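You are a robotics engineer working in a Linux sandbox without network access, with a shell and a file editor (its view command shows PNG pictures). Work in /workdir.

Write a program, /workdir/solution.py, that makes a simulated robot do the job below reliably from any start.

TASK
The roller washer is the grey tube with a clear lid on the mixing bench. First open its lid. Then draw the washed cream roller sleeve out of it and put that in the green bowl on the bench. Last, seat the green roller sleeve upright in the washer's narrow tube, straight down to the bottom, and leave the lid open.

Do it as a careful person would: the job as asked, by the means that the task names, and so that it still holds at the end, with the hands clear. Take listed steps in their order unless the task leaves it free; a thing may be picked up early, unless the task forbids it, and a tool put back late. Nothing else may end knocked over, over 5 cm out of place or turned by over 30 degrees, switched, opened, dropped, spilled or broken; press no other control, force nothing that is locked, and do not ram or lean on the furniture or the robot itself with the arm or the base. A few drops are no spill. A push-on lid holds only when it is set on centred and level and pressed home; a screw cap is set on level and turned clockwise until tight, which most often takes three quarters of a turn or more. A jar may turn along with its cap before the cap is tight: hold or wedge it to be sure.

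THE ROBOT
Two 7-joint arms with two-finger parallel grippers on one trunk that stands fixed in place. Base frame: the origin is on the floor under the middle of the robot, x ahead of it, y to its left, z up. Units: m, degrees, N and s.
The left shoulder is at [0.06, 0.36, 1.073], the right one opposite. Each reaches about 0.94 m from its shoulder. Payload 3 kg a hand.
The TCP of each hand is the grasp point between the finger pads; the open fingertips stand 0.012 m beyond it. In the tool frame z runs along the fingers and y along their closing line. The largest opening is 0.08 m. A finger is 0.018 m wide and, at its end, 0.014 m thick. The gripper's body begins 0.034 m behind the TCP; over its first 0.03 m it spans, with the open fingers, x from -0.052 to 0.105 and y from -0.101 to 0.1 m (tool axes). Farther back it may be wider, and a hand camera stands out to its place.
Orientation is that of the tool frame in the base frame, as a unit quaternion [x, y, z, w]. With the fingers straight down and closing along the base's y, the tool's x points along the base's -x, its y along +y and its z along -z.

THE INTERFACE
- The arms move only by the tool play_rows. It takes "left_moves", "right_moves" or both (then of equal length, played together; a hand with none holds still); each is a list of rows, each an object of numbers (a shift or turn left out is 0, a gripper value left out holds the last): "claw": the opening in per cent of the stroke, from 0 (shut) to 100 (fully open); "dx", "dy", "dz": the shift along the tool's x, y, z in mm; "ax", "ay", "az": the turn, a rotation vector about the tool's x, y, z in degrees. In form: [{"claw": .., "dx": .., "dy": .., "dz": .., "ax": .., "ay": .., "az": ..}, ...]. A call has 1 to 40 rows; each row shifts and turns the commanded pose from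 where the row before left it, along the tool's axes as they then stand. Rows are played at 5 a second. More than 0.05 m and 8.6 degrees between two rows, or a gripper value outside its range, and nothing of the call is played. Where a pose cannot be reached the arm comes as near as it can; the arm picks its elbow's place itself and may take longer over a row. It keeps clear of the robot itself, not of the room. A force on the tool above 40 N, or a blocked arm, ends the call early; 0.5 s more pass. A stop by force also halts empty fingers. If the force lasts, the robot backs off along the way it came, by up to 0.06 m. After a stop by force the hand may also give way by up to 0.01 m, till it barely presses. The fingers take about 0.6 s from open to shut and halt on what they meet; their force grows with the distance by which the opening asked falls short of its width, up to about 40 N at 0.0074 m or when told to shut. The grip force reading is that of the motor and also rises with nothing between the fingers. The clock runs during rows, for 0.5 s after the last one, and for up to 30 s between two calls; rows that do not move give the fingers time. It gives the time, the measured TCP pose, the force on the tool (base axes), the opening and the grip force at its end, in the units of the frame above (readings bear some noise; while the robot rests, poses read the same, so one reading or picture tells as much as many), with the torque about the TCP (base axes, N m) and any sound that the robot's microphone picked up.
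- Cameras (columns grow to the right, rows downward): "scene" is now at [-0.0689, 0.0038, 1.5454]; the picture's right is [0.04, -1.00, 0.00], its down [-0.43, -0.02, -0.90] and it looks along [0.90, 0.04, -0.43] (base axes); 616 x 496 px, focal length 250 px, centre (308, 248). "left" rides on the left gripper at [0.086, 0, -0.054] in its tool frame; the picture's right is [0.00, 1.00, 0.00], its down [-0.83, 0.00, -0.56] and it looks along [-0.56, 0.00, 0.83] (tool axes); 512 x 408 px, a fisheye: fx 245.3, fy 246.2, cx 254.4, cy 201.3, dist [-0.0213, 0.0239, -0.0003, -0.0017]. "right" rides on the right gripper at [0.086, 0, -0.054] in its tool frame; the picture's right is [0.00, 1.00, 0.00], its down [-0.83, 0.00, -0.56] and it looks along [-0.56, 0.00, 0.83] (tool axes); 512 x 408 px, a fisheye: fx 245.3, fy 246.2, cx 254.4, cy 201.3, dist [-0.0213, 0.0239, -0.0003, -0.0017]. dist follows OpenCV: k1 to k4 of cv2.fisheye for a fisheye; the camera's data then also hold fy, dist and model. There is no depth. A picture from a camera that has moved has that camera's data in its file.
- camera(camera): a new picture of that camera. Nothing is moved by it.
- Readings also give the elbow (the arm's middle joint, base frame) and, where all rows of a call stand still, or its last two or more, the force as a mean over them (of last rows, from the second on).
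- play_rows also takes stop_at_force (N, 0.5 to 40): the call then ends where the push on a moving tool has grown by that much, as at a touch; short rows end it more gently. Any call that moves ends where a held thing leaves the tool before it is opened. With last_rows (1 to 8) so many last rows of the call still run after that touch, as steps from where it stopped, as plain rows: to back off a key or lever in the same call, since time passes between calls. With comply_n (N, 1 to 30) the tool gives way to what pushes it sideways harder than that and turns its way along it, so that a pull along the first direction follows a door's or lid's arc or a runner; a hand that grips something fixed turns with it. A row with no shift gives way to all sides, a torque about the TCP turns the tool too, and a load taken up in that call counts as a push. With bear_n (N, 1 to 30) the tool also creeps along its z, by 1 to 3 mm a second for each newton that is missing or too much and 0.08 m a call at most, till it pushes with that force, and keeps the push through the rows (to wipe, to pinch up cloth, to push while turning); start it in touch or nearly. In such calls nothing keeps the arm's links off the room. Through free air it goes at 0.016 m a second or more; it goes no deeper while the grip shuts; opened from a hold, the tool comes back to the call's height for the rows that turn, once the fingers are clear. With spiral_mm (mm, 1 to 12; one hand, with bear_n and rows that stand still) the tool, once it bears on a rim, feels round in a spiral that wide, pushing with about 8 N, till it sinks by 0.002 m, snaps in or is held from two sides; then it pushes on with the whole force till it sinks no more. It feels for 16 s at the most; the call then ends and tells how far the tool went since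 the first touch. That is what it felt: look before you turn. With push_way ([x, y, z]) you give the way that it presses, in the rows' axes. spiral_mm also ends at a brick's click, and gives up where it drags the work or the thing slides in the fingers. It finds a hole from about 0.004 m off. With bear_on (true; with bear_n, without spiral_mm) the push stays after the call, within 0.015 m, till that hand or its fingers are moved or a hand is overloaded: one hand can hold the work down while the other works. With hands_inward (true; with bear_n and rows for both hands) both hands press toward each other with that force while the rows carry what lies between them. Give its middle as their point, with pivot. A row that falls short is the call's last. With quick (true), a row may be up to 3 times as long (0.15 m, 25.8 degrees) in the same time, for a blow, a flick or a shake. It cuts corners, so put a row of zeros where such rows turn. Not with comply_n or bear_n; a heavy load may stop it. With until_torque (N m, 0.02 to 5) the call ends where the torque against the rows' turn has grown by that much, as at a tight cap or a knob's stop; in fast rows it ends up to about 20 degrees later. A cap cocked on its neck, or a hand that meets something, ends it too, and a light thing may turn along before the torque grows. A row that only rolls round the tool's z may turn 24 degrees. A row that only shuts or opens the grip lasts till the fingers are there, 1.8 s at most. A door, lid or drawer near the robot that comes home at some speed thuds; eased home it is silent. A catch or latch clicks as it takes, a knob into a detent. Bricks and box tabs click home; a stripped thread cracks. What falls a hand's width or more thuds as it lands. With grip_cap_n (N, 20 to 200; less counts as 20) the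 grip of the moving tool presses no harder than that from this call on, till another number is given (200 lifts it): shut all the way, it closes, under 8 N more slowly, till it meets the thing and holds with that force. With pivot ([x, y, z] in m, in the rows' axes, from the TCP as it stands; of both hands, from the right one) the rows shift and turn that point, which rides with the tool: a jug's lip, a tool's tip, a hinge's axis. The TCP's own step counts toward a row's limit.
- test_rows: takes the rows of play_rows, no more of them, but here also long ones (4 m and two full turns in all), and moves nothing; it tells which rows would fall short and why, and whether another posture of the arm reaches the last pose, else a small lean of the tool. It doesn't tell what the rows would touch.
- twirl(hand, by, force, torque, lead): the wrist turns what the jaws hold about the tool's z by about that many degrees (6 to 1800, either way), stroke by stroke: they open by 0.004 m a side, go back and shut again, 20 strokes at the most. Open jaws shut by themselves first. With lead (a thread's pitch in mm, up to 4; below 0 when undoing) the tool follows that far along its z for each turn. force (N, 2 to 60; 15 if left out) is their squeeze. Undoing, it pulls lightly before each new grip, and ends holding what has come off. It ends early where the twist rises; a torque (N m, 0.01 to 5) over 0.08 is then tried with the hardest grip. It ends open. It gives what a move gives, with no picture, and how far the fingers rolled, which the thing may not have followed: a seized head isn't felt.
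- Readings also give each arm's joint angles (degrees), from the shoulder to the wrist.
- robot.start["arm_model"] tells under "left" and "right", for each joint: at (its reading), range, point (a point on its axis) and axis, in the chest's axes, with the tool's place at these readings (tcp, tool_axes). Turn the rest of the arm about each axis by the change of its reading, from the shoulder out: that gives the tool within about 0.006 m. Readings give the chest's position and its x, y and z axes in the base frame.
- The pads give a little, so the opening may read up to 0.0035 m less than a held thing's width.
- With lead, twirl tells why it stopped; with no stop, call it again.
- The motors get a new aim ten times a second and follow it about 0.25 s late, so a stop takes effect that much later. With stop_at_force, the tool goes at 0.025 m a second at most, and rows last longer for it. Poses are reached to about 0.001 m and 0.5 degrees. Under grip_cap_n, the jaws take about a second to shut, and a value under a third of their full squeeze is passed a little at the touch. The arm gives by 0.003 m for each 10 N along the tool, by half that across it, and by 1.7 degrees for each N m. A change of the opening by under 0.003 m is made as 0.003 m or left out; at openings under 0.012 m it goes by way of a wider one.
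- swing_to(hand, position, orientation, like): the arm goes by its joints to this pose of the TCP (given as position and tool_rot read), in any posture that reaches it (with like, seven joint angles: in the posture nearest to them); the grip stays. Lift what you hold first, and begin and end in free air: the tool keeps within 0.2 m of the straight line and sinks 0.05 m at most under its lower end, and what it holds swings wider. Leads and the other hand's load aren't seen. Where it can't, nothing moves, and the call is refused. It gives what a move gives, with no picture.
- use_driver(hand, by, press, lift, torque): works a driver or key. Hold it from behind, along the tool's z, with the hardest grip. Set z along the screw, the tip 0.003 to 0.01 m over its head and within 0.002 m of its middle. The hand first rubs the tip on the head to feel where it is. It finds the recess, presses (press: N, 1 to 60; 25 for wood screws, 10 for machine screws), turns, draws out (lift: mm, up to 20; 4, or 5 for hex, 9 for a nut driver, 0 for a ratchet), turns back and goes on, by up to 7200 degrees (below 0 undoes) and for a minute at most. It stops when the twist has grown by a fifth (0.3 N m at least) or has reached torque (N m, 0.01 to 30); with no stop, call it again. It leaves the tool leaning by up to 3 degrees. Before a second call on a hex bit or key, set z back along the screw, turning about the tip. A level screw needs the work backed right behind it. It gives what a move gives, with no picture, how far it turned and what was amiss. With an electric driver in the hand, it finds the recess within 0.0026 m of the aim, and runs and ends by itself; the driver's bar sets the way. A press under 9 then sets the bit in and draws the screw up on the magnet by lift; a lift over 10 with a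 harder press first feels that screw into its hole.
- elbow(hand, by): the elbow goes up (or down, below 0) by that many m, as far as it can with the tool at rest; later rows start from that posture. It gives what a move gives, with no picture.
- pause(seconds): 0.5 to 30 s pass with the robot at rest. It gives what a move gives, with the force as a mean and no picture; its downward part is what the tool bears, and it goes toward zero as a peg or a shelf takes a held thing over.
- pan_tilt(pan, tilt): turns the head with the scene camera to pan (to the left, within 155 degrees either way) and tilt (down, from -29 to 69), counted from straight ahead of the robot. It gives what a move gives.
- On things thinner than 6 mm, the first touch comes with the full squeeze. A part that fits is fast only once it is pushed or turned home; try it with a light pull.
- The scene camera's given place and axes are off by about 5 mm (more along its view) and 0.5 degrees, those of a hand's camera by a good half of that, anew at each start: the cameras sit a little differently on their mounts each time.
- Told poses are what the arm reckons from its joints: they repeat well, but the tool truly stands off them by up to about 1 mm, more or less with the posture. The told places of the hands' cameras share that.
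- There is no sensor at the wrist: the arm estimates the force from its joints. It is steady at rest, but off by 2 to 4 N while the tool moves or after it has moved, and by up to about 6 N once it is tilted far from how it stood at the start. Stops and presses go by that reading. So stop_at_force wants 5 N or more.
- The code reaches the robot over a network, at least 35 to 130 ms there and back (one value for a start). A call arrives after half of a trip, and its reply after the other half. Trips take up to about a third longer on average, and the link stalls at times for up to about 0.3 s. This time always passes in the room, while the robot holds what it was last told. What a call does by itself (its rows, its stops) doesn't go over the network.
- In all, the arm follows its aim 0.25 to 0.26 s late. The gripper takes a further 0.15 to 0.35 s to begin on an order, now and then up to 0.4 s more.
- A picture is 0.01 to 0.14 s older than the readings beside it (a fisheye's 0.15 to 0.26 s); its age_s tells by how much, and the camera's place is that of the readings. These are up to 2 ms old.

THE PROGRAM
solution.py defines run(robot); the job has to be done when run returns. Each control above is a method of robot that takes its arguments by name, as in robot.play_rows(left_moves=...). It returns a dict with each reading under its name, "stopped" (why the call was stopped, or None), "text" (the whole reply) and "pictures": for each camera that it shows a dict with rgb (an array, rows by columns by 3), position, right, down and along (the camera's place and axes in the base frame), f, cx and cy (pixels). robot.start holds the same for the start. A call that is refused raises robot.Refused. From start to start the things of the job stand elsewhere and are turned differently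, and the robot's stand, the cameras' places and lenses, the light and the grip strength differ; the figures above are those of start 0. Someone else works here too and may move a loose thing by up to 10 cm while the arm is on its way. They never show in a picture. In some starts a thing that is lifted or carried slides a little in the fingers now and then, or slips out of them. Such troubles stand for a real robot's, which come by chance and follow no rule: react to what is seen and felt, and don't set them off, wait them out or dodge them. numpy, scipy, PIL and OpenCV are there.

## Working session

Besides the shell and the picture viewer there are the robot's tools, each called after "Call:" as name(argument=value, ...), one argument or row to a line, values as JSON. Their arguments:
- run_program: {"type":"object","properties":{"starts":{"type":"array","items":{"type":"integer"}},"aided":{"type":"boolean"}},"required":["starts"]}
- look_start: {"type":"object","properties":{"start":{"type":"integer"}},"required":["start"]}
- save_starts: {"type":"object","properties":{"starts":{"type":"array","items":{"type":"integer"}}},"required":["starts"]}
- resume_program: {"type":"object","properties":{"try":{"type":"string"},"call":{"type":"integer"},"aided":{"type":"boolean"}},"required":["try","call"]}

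Start 0 reads:
time_s: 0.0
left_position: [0.5074, 0.0992, 1.2194]
left_tool_rot: [0.0, 1.0, 0.0, 0.0]
left_ft_force: [0.0, 0.0, 0.0]
left_torque: [0.0, 0.0, 0.0]
left_width: 0.08
left_grasp_force: 0.0
left_joint angles: [25.3, -7.9, 4.6, 105.7, 0.6, 82.2, 29.8]
left_elbow: [0.0919, 0.338, 1.3972]
right_position: [0.3993, -0.3943, 1.2429]
right_tool_rot: [0.0, 1.0, 0.0, 0.0]
right_ft_force: [0.0, 0.0, 0.0]
right_torque: [0.0, 0.0, 0.0]
right_width: 0.08
right_grasp_force: 0.0
right_joint angles: [0.6, -38.5, -4.3, 129.0, -2.7, 89.5, -2.8]
right_elbow: [-0.073, -0.368, 1.371]
chest position: [-0.0001, 0.0001, 1.0729]
chest axes: [[1.0, 0.0, 0.0], [0.0, 1.0, 0.0], [0.0, 0.0, 1.0]]
head pan, tilt: [2.3, 25.4]
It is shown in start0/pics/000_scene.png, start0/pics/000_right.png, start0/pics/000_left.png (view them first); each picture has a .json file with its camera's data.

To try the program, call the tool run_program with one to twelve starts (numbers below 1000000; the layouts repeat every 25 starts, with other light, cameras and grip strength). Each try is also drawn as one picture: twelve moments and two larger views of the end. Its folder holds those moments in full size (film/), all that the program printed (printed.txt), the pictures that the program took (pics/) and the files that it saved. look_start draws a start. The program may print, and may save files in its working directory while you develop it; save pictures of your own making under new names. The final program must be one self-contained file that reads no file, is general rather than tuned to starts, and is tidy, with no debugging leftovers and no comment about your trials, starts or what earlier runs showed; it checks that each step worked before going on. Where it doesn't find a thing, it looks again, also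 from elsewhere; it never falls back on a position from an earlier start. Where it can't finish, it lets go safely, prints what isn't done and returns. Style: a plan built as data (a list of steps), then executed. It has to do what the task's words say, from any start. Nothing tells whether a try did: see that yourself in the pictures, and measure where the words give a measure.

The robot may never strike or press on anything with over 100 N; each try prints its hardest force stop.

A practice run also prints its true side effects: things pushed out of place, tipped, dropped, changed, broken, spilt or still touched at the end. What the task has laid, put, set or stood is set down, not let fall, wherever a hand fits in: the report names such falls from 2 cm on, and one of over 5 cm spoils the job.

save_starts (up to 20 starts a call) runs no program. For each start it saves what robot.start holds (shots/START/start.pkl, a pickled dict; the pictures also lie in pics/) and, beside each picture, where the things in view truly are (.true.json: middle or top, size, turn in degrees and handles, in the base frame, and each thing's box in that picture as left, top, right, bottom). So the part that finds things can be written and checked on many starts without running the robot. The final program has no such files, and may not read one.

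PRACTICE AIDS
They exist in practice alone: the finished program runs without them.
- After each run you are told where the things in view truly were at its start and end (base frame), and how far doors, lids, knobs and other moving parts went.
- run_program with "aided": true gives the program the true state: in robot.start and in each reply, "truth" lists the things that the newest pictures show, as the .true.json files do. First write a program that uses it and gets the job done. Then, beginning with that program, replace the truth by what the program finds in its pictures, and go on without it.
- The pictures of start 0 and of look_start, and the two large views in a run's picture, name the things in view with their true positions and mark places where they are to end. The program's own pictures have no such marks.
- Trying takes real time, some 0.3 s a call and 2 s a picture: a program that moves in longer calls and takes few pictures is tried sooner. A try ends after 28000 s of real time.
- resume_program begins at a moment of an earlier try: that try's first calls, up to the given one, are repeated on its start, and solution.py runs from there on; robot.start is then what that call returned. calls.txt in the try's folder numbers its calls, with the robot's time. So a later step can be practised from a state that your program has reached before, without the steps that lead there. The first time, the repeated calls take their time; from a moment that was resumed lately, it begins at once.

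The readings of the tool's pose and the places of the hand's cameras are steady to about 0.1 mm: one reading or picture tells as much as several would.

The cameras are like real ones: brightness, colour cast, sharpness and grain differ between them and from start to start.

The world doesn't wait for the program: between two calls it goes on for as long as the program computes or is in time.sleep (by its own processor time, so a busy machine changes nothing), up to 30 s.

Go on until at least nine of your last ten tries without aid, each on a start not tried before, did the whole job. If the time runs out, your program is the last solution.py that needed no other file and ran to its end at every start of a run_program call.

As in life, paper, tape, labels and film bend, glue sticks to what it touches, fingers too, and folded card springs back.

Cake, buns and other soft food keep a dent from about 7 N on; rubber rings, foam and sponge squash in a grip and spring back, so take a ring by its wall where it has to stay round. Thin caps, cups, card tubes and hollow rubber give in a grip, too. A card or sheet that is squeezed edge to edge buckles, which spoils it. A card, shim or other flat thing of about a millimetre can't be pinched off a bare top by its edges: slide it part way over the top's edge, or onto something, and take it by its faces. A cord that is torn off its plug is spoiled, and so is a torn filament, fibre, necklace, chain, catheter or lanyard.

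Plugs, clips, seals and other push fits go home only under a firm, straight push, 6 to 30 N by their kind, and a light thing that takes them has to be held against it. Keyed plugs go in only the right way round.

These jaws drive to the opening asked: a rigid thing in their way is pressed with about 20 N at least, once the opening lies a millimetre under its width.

```bash
cd /workdir; ls -laR . | head -50; cat start0/pics/*.json; nproc; free -g; python3 -c "import cv2, scipy, numpy; print(cv2.__version__, scipy.__version__, numpy.__version__)"
```

```text
.:
total 16
drwxr-xr-x  4 agent agent 4096 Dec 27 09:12 .
drwxr-xr-x 22 root  root  4096 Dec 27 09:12 ..
drwxr-xr-x  2 agent agent 4096 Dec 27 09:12 pics
drwxr-xr-x  3 agent agent 4096 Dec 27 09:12 start0

./pics:
total 8
drwxr-xr-x 2 agent agent 4096 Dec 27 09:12 .
drwxr-xr-x 4 agent agent 4096 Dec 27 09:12 ..

./start0:
total 12
drwxr-xr-x 3 agent agent 4096 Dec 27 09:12 .
drwxr-xr-x 4 agent agent 4096 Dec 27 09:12 ..
drwxr-xr-x 2 agent agent 4096 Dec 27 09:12 pics

./start0/pics:
total 1032
drwxr-xr-x 2 agent agent   4096 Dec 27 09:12 .
drwxr-xr-x 3 agent agent   4096 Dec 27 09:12 ..
-rw-r--r-- 1 agent agent    271 Jan  1  1970 000_left.json
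-rw-r--r-- 1 agent agent 293066 Jan  1  1970 000_left.png
-rw-r--r-- 1 agent agent    274 Jan  1  1970 000_right.json
-rw-r--r-- 1 agent agent 304374 Jan  1  1970 000_right.png
-rw-r--r-- 1 agent agent    198 Jan  1  1970 000_scene.json
-rw-r--r-- 1 agent agent 432498 Jan  1  1970 000_scene.png
{"position": [0.4209, 0.0997, 1.2747], "right": [0.0004, 1.0, 0.0008], "down": [0.8271, -0.0008, 0.562], "along": [0.562, 0.0004, -0.8271], "f": 245.3, "cx": 254.4, "cy": 201.3, "fy": 246.2, "dist": [-0.0213, 0.0239, -0.0003, -0.0017], "model": "fisheye", "age_s": 0.226}{"position": [0.3125, -0.3937, 1.2974], "right": [0.0002, 1.0, 0.0004], "down": [0.8276, -0.0005, 0.5613], "along": [0.5613, 0.0002, -0.8276], "f": 245.3, "cx": 254.4, "cy": 201.3, "fy": 246.2, "dist": [-0.0213, 0.0239, -0.0003, -0.0017], "model": "fisheye", "age_s": 0.183}{"position": [-0.0689, 0.0038, 1.5454], "right": [0.0401, -0.9992, 0.0], "down": [-0.4285, -0.0172, -0.9034], "along": [0.9026, 0.0362, -0.4289], "f": 249.9, "cx": 308.0, "cy": 248.0, "age_s": 0.07}2
               total        used        free      shared  buff/cache   available
Mem:               3           0           3           0           0           3
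Swap:              0           0           0
4.12.0 1.16.1 2.3.5
```

View /workdir/start0/pics/000_scene.png

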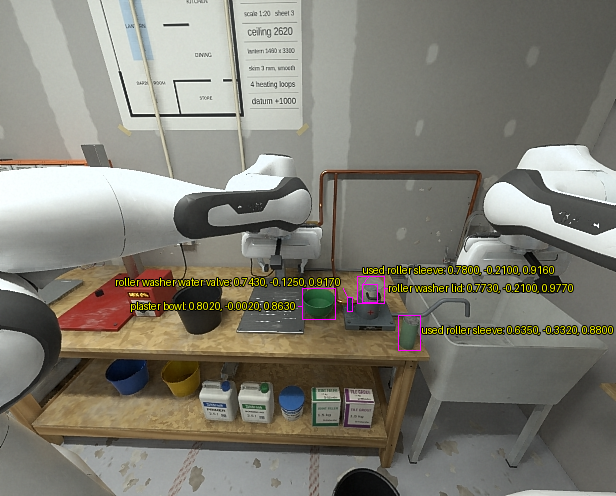

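View /workdir/start0/pics/000_right.png

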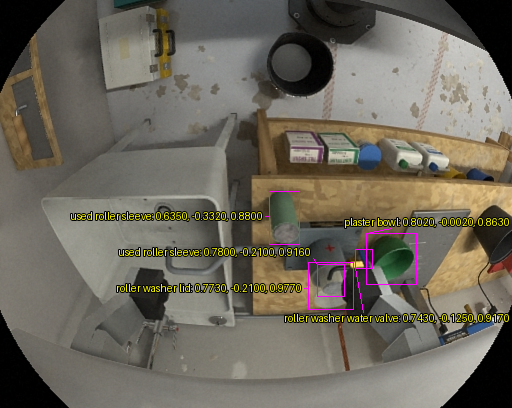

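View /workdir/start0/pics/000_left.png

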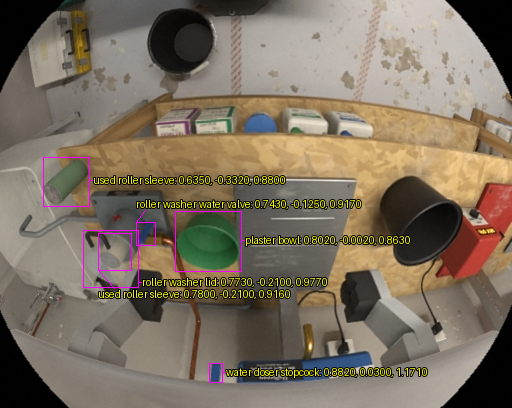

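Call:
save_starts(
  starts=[0,1,2,3,4,5,6,7,8,9,10,11],
)

```text
shots/0: start.pkl, pics/000_scene.true.json, pics/000_right.true.json, pics/000_left.true.json
shots/1: start.pkl, pics/000_scene.true.json, pics/000_right.true.json, pics/000_left.true.json
shots/2: start.pkl, pics/000_scene.true.json, pics/000_right.true.json, pics/000_left.true.json
shots/3: start.pkl, pics/000_scene.true.json, pics/000_right.true.json, pics/000_left.true.json
shots/4: start.pkl, pics/000_scene.true.json, pics/000_right.true.json, pics/000_left.true.json
shots/5: start.pkl, pics/000_scene.true.json, pics/000_right.true.json, pics/000_left.true.json
shots/6: start.pkl, pics/000_scene.true.json, pics/000_right.true.json, pics/000_left.true.json
shots/7: start.pkl, pics/000_scene.true.json, pics/000_right.true.json, pics/000_left.true.json
shots/8: start.pkl, pics/000_scene.true.json, pics/000_right.true.json, pics/000_left.true.json
shots/9: start.pkl, pics/000_scene.true.json, pics/000_right.true.json, pics/000_left.true.json
shots/10: start.pkl, pics/000_scene.true.json, pics/000_right.true.json, pics/000_left.true.json
shots/11: start.pkl, pics/000_scene.true.json, pics/000_right.true.json, pics/000_left.true.json
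```

```bash
cd /workdir; ls -R shots/0; cat shots/0/pics/*.true.json; python3 -c "
import pickle
s=pickle.load(open('shots/0/start.pkl','rb'))
for k,v in s.items():
    if k=='pictures':
        for c,p in v.items(): print(c,{a:(b if a!='rgb' else b.shape) for a,b in p.items()})
    else: print(k,repr(v))
"
```

```text
shots/0:
pics
start.pkl

shots/0/pics:
000_left.json
000_left.png
000_left.true.json
000_right.json
000_right.png
000_right.true.json
000_scene.json
000_scene.png
000_scene.true.json
{"time_s": 0.0, "things": [{"name": "roller washer lid", "centre": [0.773, -0.21, 0.977], "handles": [[0.699, -0.21, 0.98]], "moves": "turns", "axis": [0.0, 1.0, 0.0], "pivot": [0.834, -0.21, 0.938], "now": -0.0, "shut_open": [0.0, 120.0], "box": [83, 230, 138, 287]}, {"name": "used roller sleeve", "centre": [0.78, -0.21, 0.916], "size": [0.054, 0.054, 0.12], "yaw": 90.0, "tilt": 0, "foot_top_z": [0.856, 0.976], "box": [98, 233, 131, 270]}, {"name": "plaster bowl", "centre": [0.802, -0.002, 0.863], "size": [0.14, 0.136, 0.086], "yaw": -97.0, "tilt": 0, "foot_top_z": [0.82, 0.906], "box": [175, 211, 241, 271]}, {"name": "used roller sleeve", "centre": [0.635, -0.332, 0.88], "size": [0.054, 0.054, 0.12], "yaw": 53.0, "tilt": 0, "foot_top_z": [0.82, 0.94], "box": [43, 157, 89, 206]}, {"name": "water doser stopcock", "centre": [0.882, 0.03, 1.171], "handles": [[0.878, 0.03, 1.148]], "moves": "turns", "axis": [-1.0, 0.0, 0.0], "pivot": [0.904, 0.03, 1.19], "now": -0.0, "shut_open": [0.0, 90.0], "box": [209, 363, 222, 382]}, {"name": "roller washer water valve", "centre": [0.743, -0.125, 0.917], "handles": [[0.739, -0.125, 0.938]], "moves": "turns", "axis": [-1.0, 0.0, 0.0], "pivot": [0.765, -0.125, 0.9], "now": -0.0, "shut_open": [0.0, 90.0], "box": [136, 222, 155, 245]}]}{"time_s":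 0.0, "things": [{"name": "roller washer lid", "centre": [0.773, -0.21, 0.977], "handles": [[0.699, -0.21, 0.98]], "moves": "turns", "axis": [0.0, 1.0, 0.0], "pivot": [0.834, -0.21, 0.938], "now": -0.0, "shut_open": [0.0, 120.0], "box": [308, 262, 353, 309]}, {"name": "used roller sleeve", "centre": [0.78, -0.21, 0.916], "size": [0.054, 0.054, 0.12], "yaw": 90.0, "tilt": 0, "foot_top_z": [0.856, 0.976], "box": [317, 264, 344, 296]}, {"name": "plaster bowl", "centre": [0.802, -0.002, 0.863], "size": [0.14, 0.136, 0.086], "yaw": -97.0, "tilt": 0, "foot_top_z": [0.82, 0.906], "box": [366, 233, 416, 284]}, {"name": "used roller sleeve", "centre": [0.635, -0.332, 0.88], "size": [0.054, 0.054, 0.12], "yaw": 53.0, "tilt": 0, "foot_top_z": [0.82, 0.94], "box": [269, 191, 299, 244]}, {"name": "water doser stopcock", "centre": [0.882, 0.03, 1.171], "handles": [[0.878, 0.03, 1.148]], "moves": "turns", "axis": [-1.0, 0.0, 0.0], "pivot": [0.904, 0.03, 1.19], "now": -0.0, "shut_open": [0.0, 90.0]}, {"name": "roller washer water valve", "centre": [0.743, -0.125, 0.917], "handles": [[0.739, -0.125, 0.938]], "moves": "turns", "axis": [-1.0, 0.0, 0.0], "pivot": [0.765, -0.125, 0.9], "now": -0.0, "shut_open": [0.0, 90.0], "box": [355, 249, 372, 268]}]}{"time_s": 0.0, "things": [{"name": "roller washer lid", "centre": [0.773, -0.21, 0.977], "handles": [[0.699, -0.21, 0.98]], "moves": "turns", "axis": [0.0, 1.0, 0.0], "pivot": [0.834, -0.21, 0.938], "now": -0.0, "shut_open": [0.0, 120.0], "box": [357, 276, 384, 303]}, {"name": "used roller sleeve", "centre": [0.78, -0.21, 0.916], "size": [0.054, 0.054, 0.12], "yaw": 90.0, "tilt": 0, "foot_top_z": [0.856, 0.976], "box": [362, 284, 377, 302]}, {"name": "plaster bowl", "centre": [0.802, -0.002, 0.863], "size": [0.14, 0.136, 0.086], "yaw": -97.0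, "tilt": 0, "foot_top_z": [0.82, 0.906], "box": [302, 288, 335, 319]}, {"name": "used roller sleeve", "centre": [0.635, -0.332, 0.88], "size": [0.054, 0.054, 0.12], "yaw": 53.0, "tilt": 0, "foot_top_z": [0.82, 0.94], "box": [398, 315, 420, 350]}, {"name": "water doser stopcock", "centre": [0.882, 0.03, 1.171], "handles": [[0.878, 0.03, 1.148]], "moves": "turns", "axis": [-1.0, 0.0, 0.0], "pivot": [0.904, 0.03, 1.19], "now": -0.0, "shut_open": [0.0, 90.0]}, {"name": "roller washer water valve", "centre": [0.743, -0.125, 0.917], "handles": [[0.739, -0.125, 0.938]], "moves": "turns", "axis": [-1.0, 0.0, 0.0], "pivot": [0.765, -0.125, 0.9], "now": -0.0, "shut_open": [0.0, 90.0], "box": [347, 297, 352, 311]}]}stopped None
text 'time_s: 0.0\nleft_position: [0.5074, 0.0992, 1.2194]\nleft_tool_rot: [0.0, 1.0, 0.0, 0.0]\nleft_ft_force: [0.0, 0.0, 0.0]\nleft_torque: [0.0, 0.0, 0.0]\nleft_width: 0.08\nleft_grasp_force: 0.0\nleft_joint angles: [25.3, -7.9, 4.6, 105.7, 0.6, 82.2, 29.8]\nleft_elbow: [0.0919, 0.338, 1.3972]\nright_position: [0.3993, -0.3943, 1.2429]\nright_tool_rot: [0.0, 1.0, 0.0, 0.0]\nright_ft_force: [0.0, 0.0, 0.0]\nright_torque: [0.0, 0.0, 0.0]\nright_width: 0.08\nright_grasp_force: 0.0\nright_joint angles: [0.6, -38.5, -4.3, 129.0, -2.7, 89.5, -2.8]\nright_elbow: [-0.073, -0.368, 1.371]\nchest position: [-0.0001, 0.0001, 1.0729]\nchest axes: [[1.0, 0.0, 0.0], [0.0, 1.0, 0.0], [0.0, 0.0, 1.0]]\nhead pan, tilt: [2.3, 25.4]'
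time_s 0.0
left_position [0.5074, 0.0992, 1.2194]
left_tool_rot [0.0, 1.0, 0.0, 0.0]
left_ft_force [0.0, 0.0, 0.0]
left_torque [0.0, 0.0, 0.0]
left_width 0.08
left_grasp_force 0.0
left_joint angles [25.3, -7.9, 4.6, 105.7, 0.6, 82.2, 29.8]
left_elbow [0.0919, 0.338, 1.3972]
right_position [0.3993, -0.3943, 1.2429]
right_tool_rot [0.0, 1.0, 0.0, 0.0]
right_ft_force [0.0, 0.0, 0.0]
right_torque [0.0, 0.0, 0.0]
right_width 0.08
right_grasp_force 0.0
right_joint angles [0.6, -38.5, -4.3, 129.0, -2.7, 89.5, -2.8]
right_elbow [-0.073, -0.368, 1.371]
chest position [-0.0001, 0.0001, 1.0729]
chest axes [[1.0, 0.0, 0.0], [0.0, 1.0, 0.0], [0.0, 0.0, 1.0]]
head pan, tilt [2.3, 25.4]
scene {'position': array([-0.0689,  0.0038,  1.5454]), 'right': array([ 0.0401, -0.9992,  0.    ]), 'down': array([-0.4285, -0.0172, -0.9034]), 'along': array([ 0.9026,  0.0362, -0.4289]), 'f': 249.9, 'cx': 308.0, 'cy': 248.0, 'age_s': 0.07, 'rgb': (496, 616, 3)}
right {'position': array([ 0.3125, -0.3937,  1.2974]), 'right': array([2.e-04, 1.e+00, 4.e-04]), 'down': array([ 8.276e-01, -5.000e-04,  5.613e-01]), 'along': array([ 5.613e-01,  2.000e-04, -8.276e-01]), 'f': 245.3, 'cx': 254.4, 'cy': 201.3, 'fy': 246.2, 'dist': array([-0.0213,  0.0239, -0.0003, -0.0017]), 'model': 'fisheye', 'age_s': 0.183, 'rgb': (408, 512, 3)}
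left {'position': array([0.4209, 0.0997, 1.2747]), 'right': array([4.e-04, 1.e+00, 8.e-04]), 'down': array([ 8.271e-01, -8.000e-04,  5.620e-01]), 'along': array([ 5.620e-01,  4.000e-04, -8.271e-01]), 'f': 245.3, 'cx': 254.4, 'cy': 201.3, 'fy': 246.2, 'dist': array([-0.0213,  0.0239, -0.0003, -0.0017]), 'model': 'fisheye', 'age_s': 0.226, 'rgb': (408, 512, 3)}
arm_model {'left': {'at': [25.3, -7.91, 4.57, 105.73, 0.6, 82.18, 29.76], 'range': [[-164.0, 164.0], [-99.0, 99.0], [-164.0, 164.0], [6.0, 174.0], [-164.0, 164.0], [-33.0, 179.0], [-209.0, 119.0]], 'point': [[0.06, 0.36, 0.0], [0.06, 0.36, 0.0], [0.0207, 0.3786, 0.313], [0.0915, 0.3378, 0.3243], [0.4311, 0.1428, 0.3536], [0.4311, 0.1428, 0.3536], [0.5075, 0.0992, 0.2466]], 'axis': [[0.0, 0.0, -1.0], [0.4274, 0.9041, 0.0], [0.1244, -0.0588, -0.9905], [0.4973, 0.8675, 0.011], [-0.8602, 0.4914, 0.1364], [0.4961, 0.8683, 0.0005], [0.0001, -0.0007, 1.0]], 'slides': [False, False, False, False, False, False, False], 'tcp': [0.5075, 0.0992, 0.1466], 'tool_axes': [[-1.0, -0.0002, 0.0001], [-0.0002, 1.0, 0.0007], [-0.0001, 0.0007, -1.0]]}, 'right': {'at': [0.59, -38.55, -4.35, 129.02, -2.7, 89.49, -2.79], 'range': [[-164.0, 164.0], [-99.0, 99.0], [-164.0, 164.0], [6.0, 174.0], [-164.0, 164.0], [-33.0, 179.0], [-209.0, 119.0]], 'point': [[0.06, -0.36, 0.0], [0.06, -0.36, 0.0], [-0.1369, -0.362, 0.2471], [-0.0725, -0.3676, 0.2984], [0.3116, -0.3902, 0.3771], [0.3116, -0.3902, 0.3771], [0.3994, -0.3945, 0.27]], 'axis': [[0.0, 0.0, 1.0], [-0.0102, 0.9999, 0.0], [-0.6231, -0.0064, 0.7821], [0.0491, 0.9977, 0.0472], [0.9988, -0.0487, -0.0097], [0.0487, 0.9988, 0.0002], [-0.0009, 0.0002, -1.0]], 'slides': [False, False, False, False, False, False, False], 'tcp': [0.3993, -0.3945, 0.17], 'tool_axes': [[-1.0, -0.0001, 0.0009], [-0.0001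, 1.0, 0.0002], [-0.0009, 0.0002, -1.0]]}}
```

Call:
save_starts(
  starts=[12,13,14,15,16,17,18,19,20,21,22,23,24],
)

```text
shots/12: start.pkl, pics/000_scene.true.json, pics/000_right.true.json, pics/000_left.true.json
shots/13: start.pkl, pics/000_scene.true.json, pics/000_right.true.json, pics/000_left.true.json
shots/14: start.pkl, pics/000_scene.true.json, pics/000_right.true.json, pics/000_left.true.json
shots/15: start.pkl, pics/000_scene.true.json, pics/000_right.true.json, pics/000_left.true.json
shots/16: start.pkl, pics/000_scene.true.json, pics/000_right.true.json, pics/000_left.true.json
shots/17: start.pkl, pics/000_scene.true.json, pics/000_right.true.json, pics/000_left.true.json
shots/18: start.pkl, pics/000_scene.true.json, pics/000_right.true.json, pics/000_left.true.json
shots/19: start.pkl, pics/000_scene.true.json, pics/000_right.true.json, pics/000_left.true.json
shots/20: start.pkl, pics/000_scene.true.json, pics/000_right.true.json, pics/000_left.true.json
shots/21: start.pkl, pics/000_scene.true.json, pics/000_right.true.json, pics/000_left.true.json
shots/22: start.pkl, pics/000_scene.true.json, pics/000_right.true.json, pics/000_left.true.json
shots/23: start.pkl, pics/000_scene.true.json, pics/000_right.true.json, pics/000_left.true.json
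shots/24: start.pkl, pics/000_scene.true.json, pics/000_right.true.json, pics/000_left.true.json
```

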